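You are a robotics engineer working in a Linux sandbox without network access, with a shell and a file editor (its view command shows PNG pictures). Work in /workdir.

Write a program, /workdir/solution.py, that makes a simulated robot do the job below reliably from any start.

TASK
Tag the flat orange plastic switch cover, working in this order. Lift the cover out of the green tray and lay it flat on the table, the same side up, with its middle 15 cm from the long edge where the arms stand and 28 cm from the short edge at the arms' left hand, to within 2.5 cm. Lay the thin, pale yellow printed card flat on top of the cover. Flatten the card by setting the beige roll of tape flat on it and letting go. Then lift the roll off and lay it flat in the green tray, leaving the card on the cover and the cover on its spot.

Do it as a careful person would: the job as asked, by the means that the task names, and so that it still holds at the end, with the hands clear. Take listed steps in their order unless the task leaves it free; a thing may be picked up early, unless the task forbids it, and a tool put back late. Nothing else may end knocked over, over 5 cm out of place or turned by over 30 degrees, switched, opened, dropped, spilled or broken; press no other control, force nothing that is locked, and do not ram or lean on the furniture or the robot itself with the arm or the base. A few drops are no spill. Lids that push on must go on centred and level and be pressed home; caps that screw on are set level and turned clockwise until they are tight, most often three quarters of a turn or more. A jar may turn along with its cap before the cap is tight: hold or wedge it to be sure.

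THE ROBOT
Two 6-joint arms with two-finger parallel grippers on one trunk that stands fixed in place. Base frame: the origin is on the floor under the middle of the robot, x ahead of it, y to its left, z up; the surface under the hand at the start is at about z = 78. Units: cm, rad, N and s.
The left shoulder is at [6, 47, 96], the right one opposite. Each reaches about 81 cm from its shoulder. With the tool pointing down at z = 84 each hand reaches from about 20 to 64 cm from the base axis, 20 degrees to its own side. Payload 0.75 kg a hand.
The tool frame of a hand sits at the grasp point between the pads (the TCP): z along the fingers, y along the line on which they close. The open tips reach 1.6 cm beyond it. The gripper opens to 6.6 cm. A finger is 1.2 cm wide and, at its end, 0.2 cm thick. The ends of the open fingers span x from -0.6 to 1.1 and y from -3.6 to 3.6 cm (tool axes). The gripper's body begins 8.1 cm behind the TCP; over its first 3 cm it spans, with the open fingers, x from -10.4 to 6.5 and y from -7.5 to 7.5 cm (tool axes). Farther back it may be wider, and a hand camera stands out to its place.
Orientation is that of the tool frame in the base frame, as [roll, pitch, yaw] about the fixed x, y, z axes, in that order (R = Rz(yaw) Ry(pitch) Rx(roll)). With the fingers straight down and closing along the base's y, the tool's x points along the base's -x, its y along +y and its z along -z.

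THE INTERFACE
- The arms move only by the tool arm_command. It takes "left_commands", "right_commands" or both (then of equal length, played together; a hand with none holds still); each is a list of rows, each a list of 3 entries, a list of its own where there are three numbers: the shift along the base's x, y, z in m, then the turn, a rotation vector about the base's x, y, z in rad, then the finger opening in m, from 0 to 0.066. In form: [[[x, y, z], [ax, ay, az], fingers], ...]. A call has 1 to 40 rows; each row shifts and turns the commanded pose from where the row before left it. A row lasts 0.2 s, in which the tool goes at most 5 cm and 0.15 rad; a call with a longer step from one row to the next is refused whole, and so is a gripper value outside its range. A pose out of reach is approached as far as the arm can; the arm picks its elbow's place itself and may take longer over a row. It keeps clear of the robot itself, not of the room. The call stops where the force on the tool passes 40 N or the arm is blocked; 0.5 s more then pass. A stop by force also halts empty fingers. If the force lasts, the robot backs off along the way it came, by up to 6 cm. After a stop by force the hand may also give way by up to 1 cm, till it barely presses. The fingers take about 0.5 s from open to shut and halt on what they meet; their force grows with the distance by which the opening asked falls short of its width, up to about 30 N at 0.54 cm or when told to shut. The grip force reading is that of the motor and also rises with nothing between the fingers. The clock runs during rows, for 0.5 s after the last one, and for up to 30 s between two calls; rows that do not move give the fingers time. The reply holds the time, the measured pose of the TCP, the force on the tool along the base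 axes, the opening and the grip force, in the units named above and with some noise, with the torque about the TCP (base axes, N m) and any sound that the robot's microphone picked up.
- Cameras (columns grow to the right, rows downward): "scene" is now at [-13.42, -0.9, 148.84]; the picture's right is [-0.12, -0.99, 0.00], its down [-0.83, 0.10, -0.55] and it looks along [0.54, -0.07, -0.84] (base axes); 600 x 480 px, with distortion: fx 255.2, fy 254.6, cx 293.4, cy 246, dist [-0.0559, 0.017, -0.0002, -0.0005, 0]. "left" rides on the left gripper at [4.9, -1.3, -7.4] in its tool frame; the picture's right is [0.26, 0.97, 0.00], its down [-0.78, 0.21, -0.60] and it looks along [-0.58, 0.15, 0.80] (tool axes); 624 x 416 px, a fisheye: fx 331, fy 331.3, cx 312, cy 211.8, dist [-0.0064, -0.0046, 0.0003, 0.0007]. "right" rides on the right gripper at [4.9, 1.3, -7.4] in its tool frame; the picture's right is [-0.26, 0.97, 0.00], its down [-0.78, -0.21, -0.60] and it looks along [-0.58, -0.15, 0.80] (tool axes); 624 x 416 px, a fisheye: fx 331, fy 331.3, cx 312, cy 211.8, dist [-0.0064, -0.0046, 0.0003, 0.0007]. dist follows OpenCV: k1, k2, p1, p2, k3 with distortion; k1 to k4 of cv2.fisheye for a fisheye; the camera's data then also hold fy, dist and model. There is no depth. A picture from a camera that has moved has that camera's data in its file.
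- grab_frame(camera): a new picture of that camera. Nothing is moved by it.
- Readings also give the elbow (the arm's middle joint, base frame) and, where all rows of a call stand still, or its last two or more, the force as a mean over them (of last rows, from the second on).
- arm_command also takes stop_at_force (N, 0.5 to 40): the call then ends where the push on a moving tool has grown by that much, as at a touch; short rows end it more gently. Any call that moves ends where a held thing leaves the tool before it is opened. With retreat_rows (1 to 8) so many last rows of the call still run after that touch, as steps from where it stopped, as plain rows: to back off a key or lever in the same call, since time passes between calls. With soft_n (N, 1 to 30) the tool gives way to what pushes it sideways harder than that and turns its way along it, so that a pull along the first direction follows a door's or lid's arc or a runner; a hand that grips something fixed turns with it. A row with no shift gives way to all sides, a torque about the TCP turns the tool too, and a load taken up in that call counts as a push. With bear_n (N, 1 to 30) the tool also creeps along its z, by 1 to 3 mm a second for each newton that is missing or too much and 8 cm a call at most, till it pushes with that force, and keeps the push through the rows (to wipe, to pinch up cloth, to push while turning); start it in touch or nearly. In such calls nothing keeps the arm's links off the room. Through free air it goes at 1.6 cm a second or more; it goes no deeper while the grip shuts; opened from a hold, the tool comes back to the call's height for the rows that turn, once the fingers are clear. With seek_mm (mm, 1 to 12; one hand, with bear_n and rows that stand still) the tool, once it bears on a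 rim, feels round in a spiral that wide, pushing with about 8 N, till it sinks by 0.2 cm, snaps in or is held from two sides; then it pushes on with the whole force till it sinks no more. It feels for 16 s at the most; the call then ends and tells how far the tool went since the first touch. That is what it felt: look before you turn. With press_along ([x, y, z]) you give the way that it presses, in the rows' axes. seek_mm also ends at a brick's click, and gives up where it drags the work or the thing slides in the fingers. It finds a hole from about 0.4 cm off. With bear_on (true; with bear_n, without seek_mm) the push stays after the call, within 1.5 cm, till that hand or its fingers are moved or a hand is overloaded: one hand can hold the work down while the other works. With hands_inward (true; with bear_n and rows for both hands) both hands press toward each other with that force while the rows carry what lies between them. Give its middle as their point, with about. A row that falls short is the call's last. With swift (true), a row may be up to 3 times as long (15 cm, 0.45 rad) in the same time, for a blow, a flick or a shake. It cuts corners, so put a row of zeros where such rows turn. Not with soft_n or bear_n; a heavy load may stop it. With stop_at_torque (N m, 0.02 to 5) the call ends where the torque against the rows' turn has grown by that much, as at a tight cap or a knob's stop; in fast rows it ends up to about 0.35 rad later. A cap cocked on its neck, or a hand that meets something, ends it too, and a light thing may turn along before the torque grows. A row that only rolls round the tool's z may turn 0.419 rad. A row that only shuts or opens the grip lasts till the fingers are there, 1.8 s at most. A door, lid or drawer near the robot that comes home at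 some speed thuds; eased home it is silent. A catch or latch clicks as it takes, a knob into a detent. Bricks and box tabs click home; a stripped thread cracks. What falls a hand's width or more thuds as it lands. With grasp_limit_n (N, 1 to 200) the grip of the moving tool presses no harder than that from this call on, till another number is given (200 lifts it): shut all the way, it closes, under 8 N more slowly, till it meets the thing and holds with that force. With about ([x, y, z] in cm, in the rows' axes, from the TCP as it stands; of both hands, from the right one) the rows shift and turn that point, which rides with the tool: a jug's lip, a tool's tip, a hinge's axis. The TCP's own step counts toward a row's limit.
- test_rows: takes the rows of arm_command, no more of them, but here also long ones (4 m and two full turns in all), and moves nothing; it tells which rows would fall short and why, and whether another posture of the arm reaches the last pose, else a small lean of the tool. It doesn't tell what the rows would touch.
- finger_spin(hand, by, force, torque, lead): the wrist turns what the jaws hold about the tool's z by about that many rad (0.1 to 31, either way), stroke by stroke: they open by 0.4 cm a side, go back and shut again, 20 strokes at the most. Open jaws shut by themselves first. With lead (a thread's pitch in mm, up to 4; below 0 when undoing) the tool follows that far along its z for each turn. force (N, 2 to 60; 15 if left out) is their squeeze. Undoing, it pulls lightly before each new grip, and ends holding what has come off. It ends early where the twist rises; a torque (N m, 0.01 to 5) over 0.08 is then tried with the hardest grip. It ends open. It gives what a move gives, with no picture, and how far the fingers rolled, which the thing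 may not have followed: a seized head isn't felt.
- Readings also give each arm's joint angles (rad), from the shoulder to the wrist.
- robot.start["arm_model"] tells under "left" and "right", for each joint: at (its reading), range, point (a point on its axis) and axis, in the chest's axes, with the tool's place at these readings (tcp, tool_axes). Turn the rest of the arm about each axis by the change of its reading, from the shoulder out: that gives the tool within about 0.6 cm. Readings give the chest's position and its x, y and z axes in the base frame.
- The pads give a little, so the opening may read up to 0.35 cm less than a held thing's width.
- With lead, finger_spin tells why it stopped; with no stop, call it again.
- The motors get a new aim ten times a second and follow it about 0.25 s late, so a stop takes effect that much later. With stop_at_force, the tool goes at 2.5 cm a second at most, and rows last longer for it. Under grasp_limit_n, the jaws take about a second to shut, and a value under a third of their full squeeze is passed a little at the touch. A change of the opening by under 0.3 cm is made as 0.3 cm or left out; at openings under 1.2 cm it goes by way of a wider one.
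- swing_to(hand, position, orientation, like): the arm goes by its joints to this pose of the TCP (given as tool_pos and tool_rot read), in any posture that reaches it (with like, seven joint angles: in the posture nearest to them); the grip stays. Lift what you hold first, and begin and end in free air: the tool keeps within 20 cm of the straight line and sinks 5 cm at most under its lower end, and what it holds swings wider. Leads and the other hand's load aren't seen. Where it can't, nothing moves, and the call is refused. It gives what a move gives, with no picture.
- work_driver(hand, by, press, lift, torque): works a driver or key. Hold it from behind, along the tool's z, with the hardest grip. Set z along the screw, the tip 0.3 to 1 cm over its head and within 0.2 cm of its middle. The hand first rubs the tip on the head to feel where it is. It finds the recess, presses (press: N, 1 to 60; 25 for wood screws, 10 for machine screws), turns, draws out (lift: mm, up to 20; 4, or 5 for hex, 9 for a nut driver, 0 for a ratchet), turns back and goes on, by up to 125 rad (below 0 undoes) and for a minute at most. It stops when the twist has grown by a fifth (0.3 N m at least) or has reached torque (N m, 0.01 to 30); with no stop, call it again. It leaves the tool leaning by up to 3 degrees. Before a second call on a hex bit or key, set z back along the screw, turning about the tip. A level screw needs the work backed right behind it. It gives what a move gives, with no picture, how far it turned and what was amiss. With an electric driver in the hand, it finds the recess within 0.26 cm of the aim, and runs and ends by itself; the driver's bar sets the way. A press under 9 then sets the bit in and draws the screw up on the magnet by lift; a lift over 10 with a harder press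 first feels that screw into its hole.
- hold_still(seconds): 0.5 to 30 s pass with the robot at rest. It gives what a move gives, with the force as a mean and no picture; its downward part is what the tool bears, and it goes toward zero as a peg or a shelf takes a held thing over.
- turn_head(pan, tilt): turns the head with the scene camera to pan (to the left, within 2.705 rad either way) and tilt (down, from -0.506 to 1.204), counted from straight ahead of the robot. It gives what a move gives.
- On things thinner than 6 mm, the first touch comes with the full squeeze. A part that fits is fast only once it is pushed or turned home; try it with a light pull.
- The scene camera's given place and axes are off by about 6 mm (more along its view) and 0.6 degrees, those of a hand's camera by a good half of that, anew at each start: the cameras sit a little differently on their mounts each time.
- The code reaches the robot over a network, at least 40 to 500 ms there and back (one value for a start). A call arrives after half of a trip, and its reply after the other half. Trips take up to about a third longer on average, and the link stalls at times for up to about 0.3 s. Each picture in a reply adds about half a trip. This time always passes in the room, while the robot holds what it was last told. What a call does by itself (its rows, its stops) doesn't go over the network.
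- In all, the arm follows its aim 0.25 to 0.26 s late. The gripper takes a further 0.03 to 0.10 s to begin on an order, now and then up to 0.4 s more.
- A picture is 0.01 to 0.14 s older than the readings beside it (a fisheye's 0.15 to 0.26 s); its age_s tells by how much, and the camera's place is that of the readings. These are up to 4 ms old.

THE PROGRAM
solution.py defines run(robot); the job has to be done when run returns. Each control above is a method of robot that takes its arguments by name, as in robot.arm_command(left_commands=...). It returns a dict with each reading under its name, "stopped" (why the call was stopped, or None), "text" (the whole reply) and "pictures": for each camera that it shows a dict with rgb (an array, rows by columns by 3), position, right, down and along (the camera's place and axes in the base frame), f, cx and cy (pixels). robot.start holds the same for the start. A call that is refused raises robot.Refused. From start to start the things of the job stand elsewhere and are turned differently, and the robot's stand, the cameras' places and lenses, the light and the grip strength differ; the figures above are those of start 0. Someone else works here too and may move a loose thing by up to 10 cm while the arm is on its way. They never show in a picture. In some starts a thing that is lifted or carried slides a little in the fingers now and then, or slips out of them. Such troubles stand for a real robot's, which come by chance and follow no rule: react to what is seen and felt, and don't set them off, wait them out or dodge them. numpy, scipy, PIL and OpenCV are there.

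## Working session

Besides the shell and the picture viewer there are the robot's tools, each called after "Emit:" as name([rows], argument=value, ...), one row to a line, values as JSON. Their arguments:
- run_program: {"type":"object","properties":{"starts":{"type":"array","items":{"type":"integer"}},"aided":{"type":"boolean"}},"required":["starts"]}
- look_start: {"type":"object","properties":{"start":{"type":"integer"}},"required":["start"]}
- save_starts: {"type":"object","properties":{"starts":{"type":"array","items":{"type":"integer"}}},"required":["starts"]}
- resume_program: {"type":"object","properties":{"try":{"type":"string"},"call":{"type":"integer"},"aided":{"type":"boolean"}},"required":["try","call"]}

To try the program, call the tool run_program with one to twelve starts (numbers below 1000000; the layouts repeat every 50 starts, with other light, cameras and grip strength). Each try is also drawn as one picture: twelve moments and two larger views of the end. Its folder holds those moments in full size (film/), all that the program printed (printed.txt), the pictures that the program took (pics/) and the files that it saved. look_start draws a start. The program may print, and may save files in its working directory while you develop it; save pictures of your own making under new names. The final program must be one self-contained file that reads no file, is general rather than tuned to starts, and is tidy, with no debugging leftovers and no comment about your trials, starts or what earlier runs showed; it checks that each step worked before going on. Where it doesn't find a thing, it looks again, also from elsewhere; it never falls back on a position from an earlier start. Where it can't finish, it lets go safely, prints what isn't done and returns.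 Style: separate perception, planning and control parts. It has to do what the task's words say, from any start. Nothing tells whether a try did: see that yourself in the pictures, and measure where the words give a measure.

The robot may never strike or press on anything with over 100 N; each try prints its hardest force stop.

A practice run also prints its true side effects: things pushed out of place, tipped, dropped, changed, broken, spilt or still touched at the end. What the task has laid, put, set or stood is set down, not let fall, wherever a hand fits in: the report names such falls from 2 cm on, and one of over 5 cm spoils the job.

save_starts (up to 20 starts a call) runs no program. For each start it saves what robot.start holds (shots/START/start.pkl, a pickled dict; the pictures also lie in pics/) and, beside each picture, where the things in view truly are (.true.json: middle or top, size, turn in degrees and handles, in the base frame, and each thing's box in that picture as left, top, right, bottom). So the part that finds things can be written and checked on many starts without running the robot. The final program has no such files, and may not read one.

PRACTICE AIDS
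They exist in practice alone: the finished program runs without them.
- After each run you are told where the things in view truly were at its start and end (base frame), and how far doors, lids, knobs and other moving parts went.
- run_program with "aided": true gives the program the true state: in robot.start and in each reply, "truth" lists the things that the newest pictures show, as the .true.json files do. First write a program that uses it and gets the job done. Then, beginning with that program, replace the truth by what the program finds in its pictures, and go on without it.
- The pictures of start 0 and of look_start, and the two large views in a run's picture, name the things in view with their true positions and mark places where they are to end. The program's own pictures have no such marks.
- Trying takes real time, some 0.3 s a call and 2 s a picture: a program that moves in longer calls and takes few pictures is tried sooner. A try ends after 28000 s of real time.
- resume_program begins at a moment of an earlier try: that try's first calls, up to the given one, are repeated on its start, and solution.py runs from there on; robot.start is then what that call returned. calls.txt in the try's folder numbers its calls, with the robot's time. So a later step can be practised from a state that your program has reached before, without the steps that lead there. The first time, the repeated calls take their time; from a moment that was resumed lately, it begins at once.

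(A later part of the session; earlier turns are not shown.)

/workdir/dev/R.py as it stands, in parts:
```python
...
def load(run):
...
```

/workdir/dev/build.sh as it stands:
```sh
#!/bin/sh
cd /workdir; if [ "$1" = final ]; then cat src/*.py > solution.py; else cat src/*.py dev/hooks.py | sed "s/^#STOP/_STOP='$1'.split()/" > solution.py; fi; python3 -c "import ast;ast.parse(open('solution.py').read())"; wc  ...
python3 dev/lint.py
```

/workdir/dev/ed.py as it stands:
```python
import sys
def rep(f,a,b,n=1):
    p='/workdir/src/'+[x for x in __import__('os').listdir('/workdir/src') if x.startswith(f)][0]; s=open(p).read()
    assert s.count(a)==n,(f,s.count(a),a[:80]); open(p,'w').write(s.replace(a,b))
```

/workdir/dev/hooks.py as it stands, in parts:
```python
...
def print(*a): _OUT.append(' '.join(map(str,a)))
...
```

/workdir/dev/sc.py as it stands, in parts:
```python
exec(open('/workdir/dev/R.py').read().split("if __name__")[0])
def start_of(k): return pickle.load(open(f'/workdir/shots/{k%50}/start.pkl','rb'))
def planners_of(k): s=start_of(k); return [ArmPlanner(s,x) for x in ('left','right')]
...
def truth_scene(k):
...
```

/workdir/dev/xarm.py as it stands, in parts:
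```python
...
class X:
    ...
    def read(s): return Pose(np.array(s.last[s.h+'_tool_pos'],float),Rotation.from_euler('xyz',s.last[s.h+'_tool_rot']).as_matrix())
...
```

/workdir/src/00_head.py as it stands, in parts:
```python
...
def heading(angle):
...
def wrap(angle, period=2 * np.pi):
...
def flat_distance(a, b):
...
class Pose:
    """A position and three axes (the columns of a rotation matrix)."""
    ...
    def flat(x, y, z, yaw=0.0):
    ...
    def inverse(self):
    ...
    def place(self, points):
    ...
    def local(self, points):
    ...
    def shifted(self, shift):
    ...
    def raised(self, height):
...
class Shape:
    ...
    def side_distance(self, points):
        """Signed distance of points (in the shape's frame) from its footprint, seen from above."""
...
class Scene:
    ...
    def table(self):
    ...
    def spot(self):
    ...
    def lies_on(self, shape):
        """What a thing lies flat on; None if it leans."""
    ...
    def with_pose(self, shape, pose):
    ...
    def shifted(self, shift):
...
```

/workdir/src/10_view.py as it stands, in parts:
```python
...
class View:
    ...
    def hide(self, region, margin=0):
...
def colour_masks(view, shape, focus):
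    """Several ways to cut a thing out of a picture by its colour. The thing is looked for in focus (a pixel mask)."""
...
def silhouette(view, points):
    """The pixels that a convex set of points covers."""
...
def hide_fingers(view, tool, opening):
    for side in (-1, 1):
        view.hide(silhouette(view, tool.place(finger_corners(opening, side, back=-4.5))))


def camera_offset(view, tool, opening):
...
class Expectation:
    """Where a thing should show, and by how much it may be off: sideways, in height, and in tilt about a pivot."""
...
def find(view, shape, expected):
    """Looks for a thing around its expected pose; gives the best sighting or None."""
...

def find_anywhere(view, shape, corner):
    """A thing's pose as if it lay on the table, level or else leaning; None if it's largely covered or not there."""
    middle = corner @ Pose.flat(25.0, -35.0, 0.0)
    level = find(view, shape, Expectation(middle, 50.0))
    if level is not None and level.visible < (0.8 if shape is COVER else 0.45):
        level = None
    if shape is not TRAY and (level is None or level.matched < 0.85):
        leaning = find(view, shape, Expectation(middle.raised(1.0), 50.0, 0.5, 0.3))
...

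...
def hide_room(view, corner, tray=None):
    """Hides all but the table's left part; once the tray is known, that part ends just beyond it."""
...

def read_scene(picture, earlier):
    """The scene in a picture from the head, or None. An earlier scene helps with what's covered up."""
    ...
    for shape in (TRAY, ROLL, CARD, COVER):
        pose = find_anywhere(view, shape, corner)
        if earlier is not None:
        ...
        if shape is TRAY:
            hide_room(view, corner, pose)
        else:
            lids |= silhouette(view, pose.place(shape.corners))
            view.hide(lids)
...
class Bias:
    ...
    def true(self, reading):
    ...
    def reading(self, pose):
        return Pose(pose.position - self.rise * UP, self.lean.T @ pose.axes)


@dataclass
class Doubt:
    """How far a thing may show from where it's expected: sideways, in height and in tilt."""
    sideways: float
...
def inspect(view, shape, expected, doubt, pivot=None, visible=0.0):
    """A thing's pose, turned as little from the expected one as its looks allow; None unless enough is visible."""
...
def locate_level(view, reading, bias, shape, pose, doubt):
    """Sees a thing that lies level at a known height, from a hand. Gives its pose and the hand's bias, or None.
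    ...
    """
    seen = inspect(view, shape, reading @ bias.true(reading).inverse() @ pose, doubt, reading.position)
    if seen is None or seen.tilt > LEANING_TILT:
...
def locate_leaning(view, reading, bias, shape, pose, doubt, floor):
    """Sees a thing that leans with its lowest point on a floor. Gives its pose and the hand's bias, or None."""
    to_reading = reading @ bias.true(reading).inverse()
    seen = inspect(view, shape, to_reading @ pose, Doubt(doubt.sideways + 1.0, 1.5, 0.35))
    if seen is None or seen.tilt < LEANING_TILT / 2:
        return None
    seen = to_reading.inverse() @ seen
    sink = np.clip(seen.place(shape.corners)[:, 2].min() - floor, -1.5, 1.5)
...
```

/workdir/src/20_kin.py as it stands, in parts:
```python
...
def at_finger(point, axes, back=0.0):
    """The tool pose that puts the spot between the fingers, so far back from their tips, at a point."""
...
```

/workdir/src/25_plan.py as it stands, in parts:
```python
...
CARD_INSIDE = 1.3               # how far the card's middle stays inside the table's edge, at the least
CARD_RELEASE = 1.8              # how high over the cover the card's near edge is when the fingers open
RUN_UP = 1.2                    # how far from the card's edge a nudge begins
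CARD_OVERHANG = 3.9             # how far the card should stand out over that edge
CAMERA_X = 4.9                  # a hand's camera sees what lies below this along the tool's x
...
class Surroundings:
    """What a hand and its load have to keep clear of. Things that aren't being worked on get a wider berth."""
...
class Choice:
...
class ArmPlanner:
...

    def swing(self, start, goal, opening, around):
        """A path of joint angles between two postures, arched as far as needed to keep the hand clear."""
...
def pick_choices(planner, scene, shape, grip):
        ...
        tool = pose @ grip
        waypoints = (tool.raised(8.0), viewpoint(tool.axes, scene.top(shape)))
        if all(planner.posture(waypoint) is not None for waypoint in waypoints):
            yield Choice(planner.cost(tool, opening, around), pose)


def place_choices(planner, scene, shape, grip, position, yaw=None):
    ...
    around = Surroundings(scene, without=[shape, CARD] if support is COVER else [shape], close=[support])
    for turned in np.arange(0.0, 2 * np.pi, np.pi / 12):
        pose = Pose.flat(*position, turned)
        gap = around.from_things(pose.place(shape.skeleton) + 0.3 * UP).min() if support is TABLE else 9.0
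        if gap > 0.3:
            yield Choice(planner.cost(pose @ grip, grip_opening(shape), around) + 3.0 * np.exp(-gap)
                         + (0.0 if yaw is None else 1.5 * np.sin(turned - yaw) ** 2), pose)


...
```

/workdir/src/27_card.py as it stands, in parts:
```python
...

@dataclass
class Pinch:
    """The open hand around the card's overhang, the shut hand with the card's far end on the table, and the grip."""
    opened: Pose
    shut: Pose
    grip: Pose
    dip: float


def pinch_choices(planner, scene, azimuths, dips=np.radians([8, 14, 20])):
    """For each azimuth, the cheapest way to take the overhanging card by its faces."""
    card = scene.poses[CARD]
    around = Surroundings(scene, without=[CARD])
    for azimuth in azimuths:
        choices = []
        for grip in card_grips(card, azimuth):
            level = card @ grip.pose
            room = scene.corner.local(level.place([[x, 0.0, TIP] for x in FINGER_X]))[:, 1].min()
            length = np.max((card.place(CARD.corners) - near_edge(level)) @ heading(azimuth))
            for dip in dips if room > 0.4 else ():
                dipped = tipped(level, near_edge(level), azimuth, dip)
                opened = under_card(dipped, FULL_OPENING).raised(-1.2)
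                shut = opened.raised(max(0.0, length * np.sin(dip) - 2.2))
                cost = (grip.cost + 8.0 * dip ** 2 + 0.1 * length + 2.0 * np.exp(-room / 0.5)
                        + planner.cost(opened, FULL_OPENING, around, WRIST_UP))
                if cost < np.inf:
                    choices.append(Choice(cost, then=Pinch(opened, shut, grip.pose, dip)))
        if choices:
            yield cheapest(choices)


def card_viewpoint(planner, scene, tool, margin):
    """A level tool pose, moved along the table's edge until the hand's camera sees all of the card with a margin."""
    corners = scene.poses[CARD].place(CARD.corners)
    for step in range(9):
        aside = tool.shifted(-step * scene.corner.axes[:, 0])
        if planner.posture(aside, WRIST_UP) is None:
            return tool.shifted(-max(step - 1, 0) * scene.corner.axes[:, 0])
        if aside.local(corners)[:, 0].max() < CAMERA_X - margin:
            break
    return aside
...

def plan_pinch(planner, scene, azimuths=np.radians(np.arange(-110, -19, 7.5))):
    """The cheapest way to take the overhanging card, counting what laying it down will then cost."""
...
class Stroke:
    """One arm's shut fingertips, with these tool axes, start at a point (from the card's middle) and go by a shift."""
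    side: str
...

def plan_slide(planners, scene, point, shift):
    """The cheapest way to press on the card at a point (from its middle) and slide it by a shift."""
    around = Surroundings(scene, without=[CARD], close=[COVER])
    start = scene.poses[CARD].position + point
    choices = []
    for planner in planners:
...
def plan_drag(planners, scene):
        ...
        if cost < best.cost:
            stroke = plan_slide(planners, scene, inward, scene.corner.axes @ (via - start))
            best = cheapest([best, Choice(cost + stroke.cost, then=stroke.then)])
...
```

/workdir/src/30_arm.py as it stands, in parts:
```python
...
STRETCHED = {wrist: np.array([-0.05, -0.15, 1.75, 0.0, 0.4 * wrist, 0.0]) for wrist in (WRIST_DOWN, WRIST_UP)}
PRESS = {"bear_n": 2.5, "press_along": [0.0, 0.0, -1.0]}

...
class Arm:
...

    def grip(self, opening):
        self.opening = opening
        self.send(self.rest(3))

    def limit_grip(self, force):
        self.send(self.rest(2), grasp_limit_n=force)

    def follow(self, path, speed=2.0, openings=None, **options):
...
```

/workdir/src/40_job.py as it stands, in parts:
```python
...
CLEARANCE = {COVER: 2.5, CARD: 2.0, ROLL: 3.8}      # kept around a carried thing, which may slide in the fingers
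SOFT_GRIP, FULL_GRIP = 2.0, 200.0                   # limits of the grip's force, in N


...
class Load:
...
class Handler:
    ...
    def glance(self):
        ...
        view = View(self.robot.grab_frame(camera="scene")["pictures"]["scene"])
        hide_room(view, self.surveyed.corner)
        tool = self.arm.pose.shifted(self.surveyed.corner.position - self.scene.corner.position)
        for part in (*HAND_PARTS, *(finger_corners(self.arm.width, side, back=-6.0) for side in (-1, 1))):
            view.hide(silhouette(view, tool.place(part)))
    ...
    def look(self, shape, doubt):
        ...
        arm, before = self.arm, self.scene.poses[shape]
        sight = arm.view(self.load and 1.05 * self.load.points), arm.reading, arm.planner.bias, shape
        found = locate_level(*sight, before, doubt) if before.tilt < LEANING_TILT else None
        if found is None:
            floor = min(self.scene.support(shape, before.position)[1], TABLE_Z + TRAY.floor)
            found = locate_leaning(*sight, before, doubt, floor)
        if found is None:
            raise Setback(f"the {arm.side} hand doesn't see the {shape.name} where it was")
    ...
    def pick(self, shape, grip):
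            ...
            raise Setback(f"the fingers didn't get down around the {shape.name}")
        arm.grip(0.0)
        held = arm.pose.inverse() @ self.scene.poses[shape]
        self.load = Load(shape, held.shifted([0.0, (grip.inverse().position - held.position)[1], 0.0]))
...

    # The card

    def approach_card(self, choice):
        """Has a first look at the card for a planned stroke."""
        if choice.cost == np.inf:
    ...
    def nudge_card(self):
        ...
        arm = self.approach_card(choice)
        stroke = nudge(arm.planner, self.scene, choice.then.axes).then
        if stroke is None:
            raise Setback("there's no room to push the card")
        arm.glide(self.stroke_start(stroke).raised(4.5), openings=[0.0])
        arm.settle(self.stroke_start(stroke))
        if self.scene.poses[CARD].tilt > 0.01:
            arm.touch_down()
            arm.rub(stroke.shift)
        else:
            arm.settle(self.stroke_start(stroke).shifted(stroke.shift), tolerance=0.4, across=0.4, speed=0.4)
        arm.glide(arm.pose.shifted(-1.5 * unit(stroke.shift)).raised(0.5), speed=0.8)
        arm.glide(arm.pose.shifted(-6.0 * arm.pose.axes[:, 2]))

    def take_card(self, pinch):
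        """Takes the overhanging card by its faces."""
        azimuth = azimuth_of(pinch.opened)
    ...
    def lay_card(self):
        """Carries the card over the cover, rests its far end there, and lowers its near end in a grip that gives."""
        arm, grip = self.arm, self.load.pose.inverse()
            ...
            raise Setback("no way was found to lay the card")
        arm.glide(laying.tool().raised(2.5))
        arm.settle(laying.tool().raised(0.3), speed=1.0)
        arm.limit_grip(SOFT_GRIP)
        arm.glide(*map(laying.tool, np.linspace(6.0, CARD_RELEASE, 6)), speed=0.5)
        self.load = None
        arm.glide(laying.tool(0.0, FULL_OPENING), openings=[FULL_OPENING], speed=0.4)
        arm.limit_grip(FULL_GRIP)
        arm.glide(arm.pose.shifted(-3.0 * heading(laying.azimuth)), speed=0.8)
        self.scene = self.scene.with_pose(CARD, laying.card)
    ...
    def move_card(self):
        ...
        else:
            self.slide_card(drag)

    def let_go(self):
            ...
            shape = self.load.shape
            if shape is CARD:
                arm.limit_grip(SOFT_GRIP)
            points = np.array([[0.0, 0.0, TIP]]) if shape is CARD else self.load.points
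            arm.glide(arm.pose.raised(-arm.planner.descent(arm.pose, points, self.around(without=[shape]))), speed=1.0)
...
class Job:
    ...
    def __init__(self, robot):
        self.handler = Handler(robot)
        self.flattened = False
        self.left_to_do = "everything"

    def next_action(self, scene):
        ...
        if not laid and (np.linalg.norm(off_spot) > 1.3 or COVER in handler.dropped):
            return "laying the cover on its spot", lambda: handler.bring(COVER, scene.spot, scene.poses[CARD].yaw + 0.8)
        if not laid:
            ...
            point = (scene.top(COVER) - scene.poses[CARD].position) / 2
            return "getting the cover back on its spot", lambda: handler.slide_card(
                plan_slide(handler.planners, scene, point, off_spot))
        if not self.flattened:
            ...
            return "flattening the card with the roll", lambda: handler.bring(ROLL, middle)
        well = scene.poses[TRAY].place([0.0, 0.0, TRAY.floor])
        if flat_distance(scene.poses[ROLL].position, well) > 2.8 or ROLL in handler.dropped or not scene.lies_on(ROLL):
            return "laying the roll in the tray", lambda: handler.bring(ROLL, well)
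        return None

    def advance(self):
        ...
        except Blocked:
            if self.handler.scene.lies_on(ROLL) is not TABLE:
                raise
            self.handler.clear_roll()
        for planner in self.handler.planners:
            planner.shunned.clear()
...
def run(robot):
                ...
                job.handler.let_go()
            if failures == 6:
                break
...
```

```bash
cd /workdir; python3 - <<'P'
import sys; sys.path.insert(0,'/workdir/dev')
from ed import rep
# ---- perception: tray walls
rep('10','''def find_anywhere(view, shape, corner):
    """A thing's pose as if it lay on the table, level or else leaning; None if it's largely covered or not there."""
    middle = corner @ Pose.flat(25.0, -35.0, 0.0)
    level = find(view, shape, Expectation(middle, 50.0))
    if level is not None and level.visible < (0.8 if shape is COVER else 0.45):
        level = None
''','''def find_anywhere(view, shape, corner, lids):
    """A thing's pose as if it lay on the table, level or else leaning; None if it's not there or under lids (a mask)."""
    middle = corner @ Pose.flat(25.0, -35.0, 0.0)
    level = find(view, shape, Expectation(middle, 50.0))
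    if level is not None:
        covered = shape is COVER and np.any(lids & silhouette(view, level.pose.place(shape.corners)))
        level = level if level.visible > (0.8 if covered else 0.4) else None
''')
rep('10','''def read_scene(picture, earlier):''','''def hide_walls(view, tray):
    """Hides the green outside the tray's opening, since a thing in the tray may go on behind it."""
    opening = silhouette(view, tray.place(TRAY.hollow.rim(TRAY.height) * [0.97, 0.96, 1.0]))
    view.hide(colour_masks(view, TRAY, opening)[0] & ~opening & silhouette(view, tray.place(1.1 * TRAY.corners)))


def read_scene(picture, earlier):''')
rep('10','pose = find_anywhere(view, shape, corner)','pose = find_anywhere(view, shape, corner, lids)')
rep('10','''            hide_room(view, corner, pose)
''','''            hide_room(view, corner, pose)
            hide_walls(view, pose)
''')
rep('10','''        return Pose(pose.position - self.rise * UP, self.lean.T @ pose.axes)
''','''        return Pose(pose.position - self.rise * UP, self.lean.T @ pose.axes)

    def apparent(self, reading, pose):
        """Where the camera of a hand with this reading shows what truly has the given pose."""
        return reading @ self.true(reading).inverse() @ pose
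''')
rep('10','inspect(view, shape, reading @ bias.true(reading).inverse() @ pose, doubt, reading.position)','inspect(view, shape, bias.apparent(reading, pose), doubt, reading.position)')
rep('10','''    to_reading = reading @ bias.true(reading).inverse()
    seen = inspect(view, shape, to_reading @ pose, Doubt(doubt.sideways + 1.0, 1.5, 0.35))''','''    seen = inspect(view, shape, bias.apparent(reading, pose), Doubt(doubt.sideways + 1.0, 1.5, 0.35))''')
rep('10','seen = to_reading.inverse() @ seen','seen = bias.true(reading) @ reading.inverse() @ seen')
# ---- planning
rep('25','''            for side in (-1, 1):
                wall = side * (ROLL.width + ROLL.hollow.width) / 4
                yield Choice(cost, at_finger([0.0, wall, ROLL.height - 2.0], axes, back=1.6))
''','''            for side, shallower in product((-1, 1), (0.0, 0.9) if tilt > 0.4 else (0.0,)):
                wall = side * (ROLL.width + ROLL.hollow.width) / 4
                yield Choice(cost + 2.0 * shallower, at_finger([0.0, wall, ROLL.height - 2.0 + shallower], axes, TIP))
''')
rep('25','''        waypoints = (tool.raised(8.0), viewpoint(tool.axes, scene.top(shape)))
        if all(planner.posture(waypoint) is not None for waypoint in waypoints):
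            yield Choice(planner.cost(tool, opening, around), pose)
''','''        if planner.posture(viewpoint(tool.axes, scene.top(shape))) is not None:
            yield Choice(planner.working_cost(tool, opening, around), pose)
''')
rep('25','''    def swing(self, start, goal, opening, around):''','''    def working_cost(self, pose, opening, around):
        """The cost of a pose at which a thing is lifted or set down, which also takes room above it."""
        above = self.posture(pose.raised(6.0))
        if above is None or self.model.room(above) < 0.0:
            return np.inf
        return self.cost(pose, opening, around) + 3.0 * np.exp(-self.model.room(above) / 0.04)

    def swing(self, start, goal, opening, around):''')
rep('25','''    for turned in np.arange(0.0, 2 * np.pi, np.pi / 12):
        pose = Pose.flat(*position, turned)
        gap = around.from_things(pose.place(shape.skeleton) + 0.3 * UP).min() if support is TABLE else 9.0
        if gap > 0.3:
            yield Choice(planner.cost(pose @ grip, grip_opening(shape), around) + 3.0 * np.exp(-gap)
                         + (0.0 if yaw is None else 1.5 * np.sin(turned - yaw) ** 2), pose)
''','''    for turned, along in product(np.arange(0.0, 2 * np.pi, np.pi / 12), (0.0, 2.5) if support is TRAY else (0.0,)):
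        pose = Pose.flat(*position + along * scene.poses[TRAY].axes[:, 0], turned)
        gap = around.from_things(pose.place(shape.skeleton) + 0.3 * UP).min() if support is TABLE else 9.0
        if gap > 0.3:
            yield Choice(planner.working_cost(pose @ grip, grip_opening(shape), around) + 3.0 * np.exp(-gap)
                         + 0.6 * along + (0.0 if yaw is None else 1.5 * np.sin(turned - yaw) ** 2), pose)
''')
rep('25','''CARD_RELEASE = 1.8              # how high over the cover the card's near edge is when the fingers open
''','''CARD_RELEASE = 1.8              # how high over the cover the card's near edge is when the fingers open
LEVERED = 0.6                   # how far the card has levered the fingers apart by then
''')
s=open('/workdir/src/27_card.py').read()
a=s.index('@dataclass\nclass Laying:'); b=s.index('def plan_pinch(')
s=s[:a]+'''@dataclass
class Laying:
    """The card's final pose, the grip, the hand's dip, and the height of the card's near edge when it first touches."""
    card: Pose
    grip: Pose
    azimuth: float
    dip: float
    touch: float

    def tool(self, height, opening=0.0):
        """The tool pose that has the card's near edge on the lower finger, so high above its final place."""
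        level = self.card @ self.grip
        return under_card(tipped(level, near_edge(level), self.azimuth, self.dip).raised(height), opening)

    def viewpoint(self):
        """The tool pose from which the hand's camera sees the whole cover below the held card."""
        axes = self.tool(0.0).axes
        return Pose(self.card.position - axes @ [-0.5, 6.5, 10.5], axes)


def first_touch(cover, card, edge, azimuth, dip):
    """How far from its near edge a dipped card first touches the cover's top, and how far it reaches beyond that."""
    corners = tipped(card, edge, azimuth, dip).place(CARD.corners)
    outlines = (points[:, :2].astype(np.float32) for points in (corners, cover.place(COVER.rim(0.0))))
    shared = cv2.intersectConvexConvex(*outlines)[1][:, 0]
    reach = np.max((shared - edge[:2]) @ heading(azimuth)[:2])
    return reach, np.max((corners - edge) @ heading(azimuth)) - reach


def plan_laying(planner, scene, grip, azimuths=np.radians(np.arange(-150, 61, 7.5))):
    """The cheapest way to lay the held card on the cover: far end first, with the lower finger ending beside it."""
    cover = scene.poses[COVER]
    around = Surroundings(scene, without=[CARD], close=[COVER])
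    others = Surroundings(scene, without=[CARD, COVER])
    choices = []
    for azimuth in azimuths:
        centred = Pose.flat(*scene.top(COVER), azimuth - azimuth_of(grip))
        for offset in np.arange(0.0, 2.1, 0.2):
            card = centred.shifted(-offset * heading(azimuth))
            if COVER.side_distance(cover.local((card @ grip).place([[x, 0.0, TIP] for x in FINGER_X]))).min() > 0.45:
                break
        if others.from_things(card.place(CARD.skeleton)).min() < -0.3:
            continue
        for dip in np.radians([28, 32, 38]):
            reach, beyond = first_touch(cover, card, near_edge(card @ grip), azimuth, dip)
            if beyond * np.tan(dip) > COVER.height - 0.4:
                continue
            laying = Laying(card, grip, azimuth, dip, reach * np.tan(dip))
            lowered = laying.tool(0.0, FULL_OPENING)
            poses = ((laying.viewpoint(), 0.0), (laying.tool(laying.touch), 0.0), (laying.tool(CARD_RELEASE), 0.0),
                     (lowered, FULL_OPENING), (lowered.shifted(-2 * heading(azimuth)), FULL_OPENING))
            wedging = min(beyond, 0.5) * 40.0 * max(0.0, dip - 0.52)    # steep on its edge, the cover would shoot out
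            choices.append(Choice(max(planner.cost(pose, opening, around, WRIST_UP) for pose, opening in poses)
                                  + 5.0 * dip ** 2 + 1.5 * offset + 0.5 * beyond + wedging
                                  + 1.5 * np.sin(card.yaw - cover.yaw) ** 2, then=laying))
    return cheapest(choices)


'''+s[b:]
open('/workdir/src/27_card.py','w').write(s)
rep('27','''"""One arm's shut fingertips, with these tool axes, start at a point (from the card's middle) and go by a shift."""''','''"""One arm's shut fingertips, with these tool axes, start at a point (from a thing's top) and go by a shift."""''')
rep('27','''def plan_slide(planners, scene, point, shift):
    """The cheapest way to press on the card at a point (from its middle) and slide it by a shift."""
    around = Surroundings(scene, without=[CARD], close=[COVER])
    start = scene.poses[CARD].position + point
''','''def plan_slide(planners, scene, shape, point, shift):
    """The cheapest way to press on a thing at a point (from the middle of its top) and slide it by a shift."""
    around = Surroundings(scene, without=[shape], close=[COVER])
    start = scene.top(shape) + point
''')
rep('27','plan_slide(planners, scene, inward,','plan_slide(planners, scene, CARD, inward,')
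# ---- control
rep('30','''    def grip(self, opening):
        self.opening = opening
        self.send(self.rest(3))

    def limit_grip(self, force):
        self.send(self.rest(2), grasp_limit_n=force)
''','''    def grip(self, opening, force=FULL_GRIP):
        self.opening = opening
        self.send(self.rest(3), grasp_limit_n=force)
''')
rep('30','''PRESS = {''','''SOFT_GRIP, FULL_GRIP = 2.0, 200.0                                   # limits of the grip's force, in N
PRESS = {''')
rep('40','''SOFT_GRIP, FULL_GRIP = 2.0, 200.0                   # limits of the grip's force, in N
''','')
rep('40','''        sight = arm.view(self.load and 1.05 * self.load.points), arm.reading, arm.planner.bias, shape
        found = locate_level(*sight, before, doubt) if before.tilt < LEANING_TILT else None
        if found is None:
            floor = min(self.scene.support(shape, before.position)[1], TABLE_Z + TRAY.floor)
            found = locate_leaning(*sight, before, doubt, floor)
''','''        view = arm.view(self.load and 1.05 * self.load.points)
        support, floor = self.scene.support(shape, before.position)
        if support is TRAY:
            hide_walls(view, arm.planner.bias.apparent(arm.reading, self.scene.poses[TRAY]))
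        sight = view, arm.reading, arm.planner.bias, shape, before, doubt
        found = locate_level(*sight) if before.tilt < LEANING_TILT else None
        found = found or locate_leaning(*sight, min(floor, TABLE_Z + TRAY.floor))
''')
rep('40','''        hide_room(view, self.surveyed.corner)
''','''        hide_room(view, self.surveyed.corner)
        hide_walls(view, self.surveyed.poses[TRAY])
''')
s=open('/workdir/src/40_job.py').read()
a=s.index('    # The card\n'); b=s.index('        stroke = nudge(arm.planner')
s=s[:a]+'''    def lay_cover(self):
        """Brings the cover to its spot, or first away from the tray's wall if the fingers don't fit in there."""
        scene = self.scene
        to_middle = (scene.poses[TRAY].position - scene.poses[COVER].position) * [1.0, 1.0, 0.0]
        try:
            self.bring(COVER, scene.spot, scene.poses[CARD].yaw + 0.8)
        except Blocked:
            if scene.lies_on(COVER) is not TRAY or np.linalg.norm(to_middle) < 1.0:
                raise
            self.slide(COVER, plan_slide(self.planners, self.scene, COVER, np.zeros(3), to_middle))

    # Sliding and pushing

    def approach_stroke(self, shape, choice):
        """Has a first look at a thing for a planned stroke."""
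        if choice.cost == np.inf:
            raise Blocked(f"no way was found to get at the {shape.name}")
        return self.approach(choice.then.side, viewpoint(choice.then.axes, self.scene.top(shape)), shape)

    def stroke_start(self, shape, stroke):
        return at_finger(self.scene.top(shape) + stroke.point, stroke.axes)

    def slide(self, shape, choice):
        """Presses on a thing and slides it. A card that lies on the cover takes the cover along."""
        arm, stroke = self.approach_stroke(shape, choice), choice.then
        arm.glide(self.stroke_start(shape, stroke).raised(4.5), openings=[0.0])
        arm.glide(self.stroke_start(shape, stroke).raised(1.5))
        arm.touch_down()
        self.look(shape, LATER_LOOK)
        arm.rub(stroke.shift)
        arm.rise(6.0)

    def nudge_card(self):
        """Pushes the card by its edge toward the middle of the cover."""
        choice = plan_nudge(self.planners, self.scene)
        arm = self.approach_stroke(CARD, choice)
'''+s[b:]
open('/workdir/src/40_job.py','w').write(s)
rep('40','''        arm.glide(self.stroke_start(stroke).raised(4.5), openings=[0.0])
        arm.settle(self.stroke_start(stroke))
        if self.scene.poses[CARD].tilt > 0.01:
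            arm.touch_down()
            arm.rub(stroke.shift)
        else:
            arm.settle(self.stroke_start(stroke).shifted(stroke.shift), tolerance=0.4, across=0.4, speed=0.4)
''','''        start = self.stroke_start(CARD, stroke)
        arm.glide(start.raised(4.5), openings=[0.0])
        arm.settle(start.raised(1.5))
        if self.scene.poses[CARD].tilt > 0.01:
            arm.touch_down()
            arm.rub(stroke.shift)
        else:
            arm.glide(start, speed=1.0)
            arm.settle(start.shifted(stroke.shift), tolerance=0.4, across=0.4, speed=0.4)
''')
rep('40','''    def take_card(self, pinch):
        """Takes the overhanging card by its faces."""''','''    # The card

    def take_card(self, pinch):
        """Takes the overhanging card by its faces, in a grip that gives."""''')
rep('40','''        arm.grip(0.0)
        if not shows_card''','''        arm.grip(0.0, SOFT_GRIP)
        if not shows_card''')
rep('40','rests its far end there, and lowers its near end in a grip that gives."""','rests its far end there, lowers its near end and lets go."""')
rep('40','''        arm.glide(laying.tool().raised(2.5))
        arm.settle(laying.tool().raised(0.3), speed=1.0)
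        arm.limit_grip(SOFT_GRIP)
        arm.glide(*map(laying.tool, np.linspace(6.0, CARD_RELEASE, 6)), speed=0.5)
        self.load = None
        arm.glide(laying.tool(0.0, FULL_OPENING), openings=[FULL_OPENING], speed=0.4)
        arm.limit_grip(FULL_GRIP)
''','''        arm.glide(laying.tool(laying.touch + 2.5))
        arm.settle(laying.tool(laying.touch + 0.5), speed=1.0)
        arm.settle(laying.tool(CARD_RELEASE, LEVERED), tolerance=0.4, across=0.4, speed=0.5)
        self.load = None
        arm.glide(laying.tool(0.0, FULL_OPENING), openings=[FULL_OPENING], speed=0.3)
''')
rep('40','self.slide_card(drag)','self.slide(CARD, drag)')
rep('40','''            if shape is CARD:
                arm.limit_grip(SOFT_GRIP)
''','')
rep('40','''        arm.limit_grip(FULL_GRIP)
''','')
rep('40','''"laying the cover on its spot", lambda: handler.bring(COVER, scene.spot, scene.poses[CARD].yaw + 0.8)''','''"laying the cover on its spot", handler.lay_cover''')
rep('40','''lambda: handler.slide_card(
                plan_slide(handler.planners, scene, point, off_spot))''','''lambda: handler.slide(
                CARD, plan_slide(handler.planners, scene, CARD, point, off_spot))''')
rep('40','''        well = scene.poses[TRAY].place([0.0, 0.0, TRAY.floor])
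        if flat_distance(scene.poses[ROLL].position, well) > 2.8 or ROLL in handler.dropped or not scene.lies_on(ROLL):
            return "laying the roll in the tray", lambda: handler.bring(ROLL, well)
''','''        tray = scene.poses[TRAY]
        in_well = TRAY.hollow.side_distance(tray.local(scene.poses[ROLL].position)) < 0.3 - ROLL.width / 2
        if not in_well or scene.lies_on(ROLL) is not TRAY or ROLL in handler.dropped:
            return "laying the roll in the tray", lambda: handler.bring(ROLL, tray.place([0.0, 0.0, TRAY.floor]))
''')
rep('40','''            if self.handler.scene.lies_on(ROLL) is not TABLE:
                raise
            self.handler.clear_roll()
''','''            if self.handler.scene.lies_on(ROLL) is not TABLE or self.room_made == 2:
                raise
            self.handler.clear_roll()
            self.room_made += 1
''')
rep('40','''        self.flattened = False
        self.left_to_do''','''        self.flattened = False
        self.room_made = 0      # how often the roll has been moved to make room
        self.left_to_do''')
rep('40','failures == 6','failures == 8')
P
dev/build.sh
cat > dev/sim.py <<'P'
# offline walk through the plans: sim.py seeds [disturb]
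exec(open('/workdir/dev/sc.py').read())
from multiprocessing import Pool
import time
def tl(leg): return f"{leg.side[0]}{np.degrees(np.arccos(-leg.grip.axes[2,2])):.0f}"
def jig(rng,p,s=0.6,a=0.04): return Pose.flat(*(p.position+np.r_[rng.normal(0,s,2),0]),p.yaw+rng.normal(0,a))
def one(a):
    k,seed,dist=a; rng=np.random.default_rng(k*100+seed); sc=truth_scene(k); PL=planners_of(k); out=[]; t0=time.time()
    sc=sc.shifted(np.r_[rng.normal(0,0.8,2),0])
    if dist:
        sh=[COVER,CARD,ROLL][rng.integers(3)]
        for _ in range(100):
            d=rng.uniform(3,10)*heading(rng.uniform(0,6.3)); p=sc.poses[sh].shifted(d); pts=p.place(sh.skeleton)
            ok=Surroundings(sc,without=[sh],close=[COVER,CARD,ROLL]).from_things(pts+0.1*UP).min()>0.0 and TABLE.side_distance(sc.table.local(pts)).max()<0
            if ok: sc=sc.with_pose(sh,p); out.append(f"[{sh.name}{d[:2].round()}]"); break
    cleared=[0]
    def transfer(sc,sh,pos,yaw=None):
        for _ in range(3):
            leg=plan_transfer(PL,sc,sh,pos,yaw)
            if leg is None: return sc,False
            out.append(sh.name[0]+':'+tl(leg)); 
            pl=PL[leg.side=='right']; ar=Surroundings(sc,without=[sh],close=[COVER,CARD]); held=leg.grip.inverse()
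            if pl.carry(leg.pick@leg.grip,leg.place@leg.grip,held.place(sh.skeleton),ar,CLEARANCE[sh]) is None: out.append('NOCARRY')
            sc=sc.with_pose(sh,jig(rng,leg.place))
            if flat_distance(leg.place.position,pos)<3: return sc,True
        return sc,False
    def clear(sc):
        cleared[0]+=1; p=plan_clearing(PL,sc) if cleared[0]<3 else None
        out.append('clear')
        return (sc,False) if p is None else transfer(sc,ROLL,p)
    def fail(w): return f"FAIL {k}/{seed} {w} "+' '.join(out)
    while True:
        sc,ok=transfer(sc,COVER,sc.spot,sc.poses[CARD].yaw+0.8)
        if ok: break
        tm=(sc.poses[TRAY].position-sc.poses[COVER].position)*[1,1,0]
        if sc.lies_on(COVER) is TRAY and np.linalg.norm(tm)>1:
            c=plan_slide(PL,sc,COVER,np.zeros(3),tm)
            if c.then is not None: out.append('slidecover'); sc=sc.with_pose(COVER,jig(rng,sc.poses[COVER].shifted(tm),0.3)); continue
        sc,ok=clear(sc)
        if not ok: return fail('cover')
    for i in range(8):
        pinch,drag=plan_pinch(PL[0],sc),plan_drag(PL,sc)
        if pinch.cost<drag.cost+1.0: break
        if drag.then is None:
            sc,ok=clear(sc)
            if not ok: return fail('card')
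            continue
        out.append(f"d{drag.then.side[0]}{np.linalg.norm(drag.then.shift):.0f}"); sc=sc.with_pose(CARD,jig(rng,sc.poses[CARD].shifted(drag.then.shift),0.25))
    else: return fail('drags')
    c=plan_laying(PL[0],sc,pinch.then.grip); l=c.then
    if PL[0].carry(pinch.then.shut,l.viewpoint(),pinch.then.grip.inverse().place(CARD.skeleton),Surroundings(sc,without=[CARD]),2.0,WRIST_UP) is None: out.append('NOCARRY')
    b=first_touch(sc.poses[COVER],l.card,near_edge(l.card@l.grip),l.azimuth,l.dip)
    out.append(f"lay(az{np.degrees(l.azimuth):.0f} dip{np.degrees(l.dip):.0f} off{flat_distance(l.card.position,sc.poses[COVER].position):.1f} r{b[0]:.0f} b{b[1]:.1f} y{np.degrees(wrap(l.card.yaw-sc.poses[COVER].yaw,np.pi)):.0f} c{c.cost:.0f})")
    sc=sc.with_pose(CARD,jig(rng,l.card))
    sc,ok=transfer(sc,ROLL,(sc.top(COVER)+sc.poses[CARD].position)/2)
    if not ok: return fail('stack')
    sc,ok=transfer(sc,ROLL,sc.poses[TRAY].place([0,0,.8]))
    if not ok: return fail('tray')
    return f"{k}/{seed} {sc.spot[:2].round()} "+' '.join(out)+f" {time.time()-t0:.0f}s"
if __name__=='__main__':
    ks=eval(sys.argv[3]) if len(sys.argv)>3 else range(30)
    with Pool(2) as p:
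        for r in p.imap(one,[(k,s,int(sys.argv[2])) for s in eval(sys.argv[1]) for k in ks]): print(r,flush=True)
P
time python3 dev/sim.py '[0]' 0
```

```text
1969 solution.py
0/0 [50. -8.] c:r10 dl4 lay(az-15 dip38 off1.0 r6 b0.1 y22 c6) r:l42 r:r10 5s
1/0 [44. -8.] c:r0 dl3 lay(az-15 dip38 off0.0 r10 b0.0 y31 c5) r:r10 r:r10 9s
2/0 [45. -3.] c:r10 dl4 lay(az-22 dip38 off0.4 r10 b-0.0 y-40 c5) r:l20 r:r10 7s
3/0 [45. -4.] c:r10 dl3 lay(az0 dip32 off0.8 r12 b-0.0 y20 c5) r:l20 r:r10 7s
4/0 [ 44. -10.] c:r0 dl4 lay(az-22 dip38 off0.4 r11 b0.0 y-12 c5) r:r20 r:r10 8s
5/0 [46. -4.] c:r20 dl5 lay(az0 dip38 off0.0 r11 b0.0 y-15 c4) r:l20 r:r10 5s
6/0 [45. -3.] c:r10 dl6 lay(az7 dip32 off1.4 r11 b0.0 y-6 c6) r:l20 r:r10 8s
7/0 [45. -3.] c:r10 dl4 lay(az-15 dip38 off0.2 r10 b-0.0 y15 c4) r:l20 r:r10 5s
8/0 [51.  2.] c:r28 dl10 lay(az15 dip38 off0.0 r10 b-0.0 y-31 c4) r:l20 r:r28 5s
9/0 [45. -4.] c:r10 dl8 lay(az7 dip38 off0.0 r6 b0.0 y36 c5) r:l20 r:r10 9s
10/0 [50.  2.] c:r28 dl5 lay(az0 dip38 off0.0 r6 b0.1 y26 c4) r:l20 r:r28 6s
11/0 [45. -2.] c:r20 dl6 lay(az7 dip38 off0.0 r10 b0.0 y-51 c5) r:l20 r:r10 3s
12/0 [46. -4.] c:r10 dl4 lay(az7 dip38 off0.0 r6 b0.0 y51 c5) r:l20 r:r10 5s
13/0 [50. -9.] c:r20 dl10 lay(az-15 dip32 off1.6 r9 b-0.0 y-2 c8) r:r20 r:r10 7s
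14/0 [45. -6.] c:r10 dl4 lay(az0 dip32 off1.0 r12 b-0.0 y14 c5) r:l28 r:r10 7s
15/0 [45. -6.] c:r10 dl6 lay(az-7 dip38 off1.4 r10 b-0.0 y-3 c6) r:r20 r:r10 7s
16/0 [49. -3.] c:r20 dl7 lay(az0 dip38 off0.0 r6 b0.0 y30 c4) r:l28 r:r10 8s
17/0 [51.  1.] c:r28 dl7 lay(az-7 dip32 off0.4 r11 b0.2 y-46 c6) r:l20 r:r28 2s
18/0 [50. -4.] c:r20 dl3 lay(az0 dip38 off0.8 r6 b0.1 y14 c5) r:l35 r:r10 3smultiprocessing.pool.RemoteTraceback: 
"""
Traceback (most recent call last):
  File "/workdir/dev/sim.py", line 8, in one
    k,seed,dist=a; rng=np.random.default_rng(k*100+seed); sc=truth_scene(k); PL=planners_of(k); out=[]; t0=time.time()
                                                             ~~~~~~~~~~~^^^
  File "<string>", line 14, in truth_scene
KeyError: 'moulder table'
"""

The above exception was the direct cause of the following exception:

Traceback (most recent call last):
  File "/workdir/dev/sim.py", line 63, in <module>
    for r in p.imap(one,[(k,s,int(sys.argv[2])) for s in eval(sys.argv[1]) for k in ks]): print(r,flush=True)
             ~~~~~~^^^^^^^^^^^^^^^^^^^^^^^^^^^^^^^^^^^^^^^^^^^^^^^^^^^^^^^^^^^^^^^^^^^^^
KeyError: 'moulder table'

real	1m0.655s
user	1m56.570s
sys	0m0.404s
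```

```bash
cd /workdir; ls; ls src dev; wc -l src/*; cat dev/build.sh
```

```text
dev
pics
runs
shots
solution.py
src
start0
dev:
L.py
R.py
base0.py
base1.py
build.sh
e1.py
e2.py
e3.py
e4.py
e5.py
ed.py
fr.py
hooks.py
kin0.py
lay.sh
lg.sh
lib0.py
lint.py
mont.py
mp.py
rel.py
sc.py
sim.py
summ.py
sv.py
sv2.py
t1.py
t10.py
t11.py
t12.py
t13.py
t14.py
t15.py
t16.py
t2.py
t3.py
t4.py
t5.py
t6.py
t7.py
t8.py
t9.py
xarm.py
zoom.py

src:
00_head.py
10_view.py
20_kin.py
25_plan.py
27_card.py
30_arm.py
40_job.py
  226 src/00_head.py
  511 src/10_view.py
   71 src/20_kin.py
  230 src/25_plan.py
  255 src/27_card.py
  196 src/30_arm.py
  400 src/40_job.py
 1889 total
#!/bin/sh
cd /workdir; if [ "$1" = final ]; then cat src/*.py > solution.py; else cat src/*.py dev/hooks.py | sed "s/^#STOP/_STOP='$1'.split()/" > solution.py; fi; python3 -c "import ast;ast.parse(open('solution.py').read())"; wc -l solution.py
python3 dev/lint.py
```

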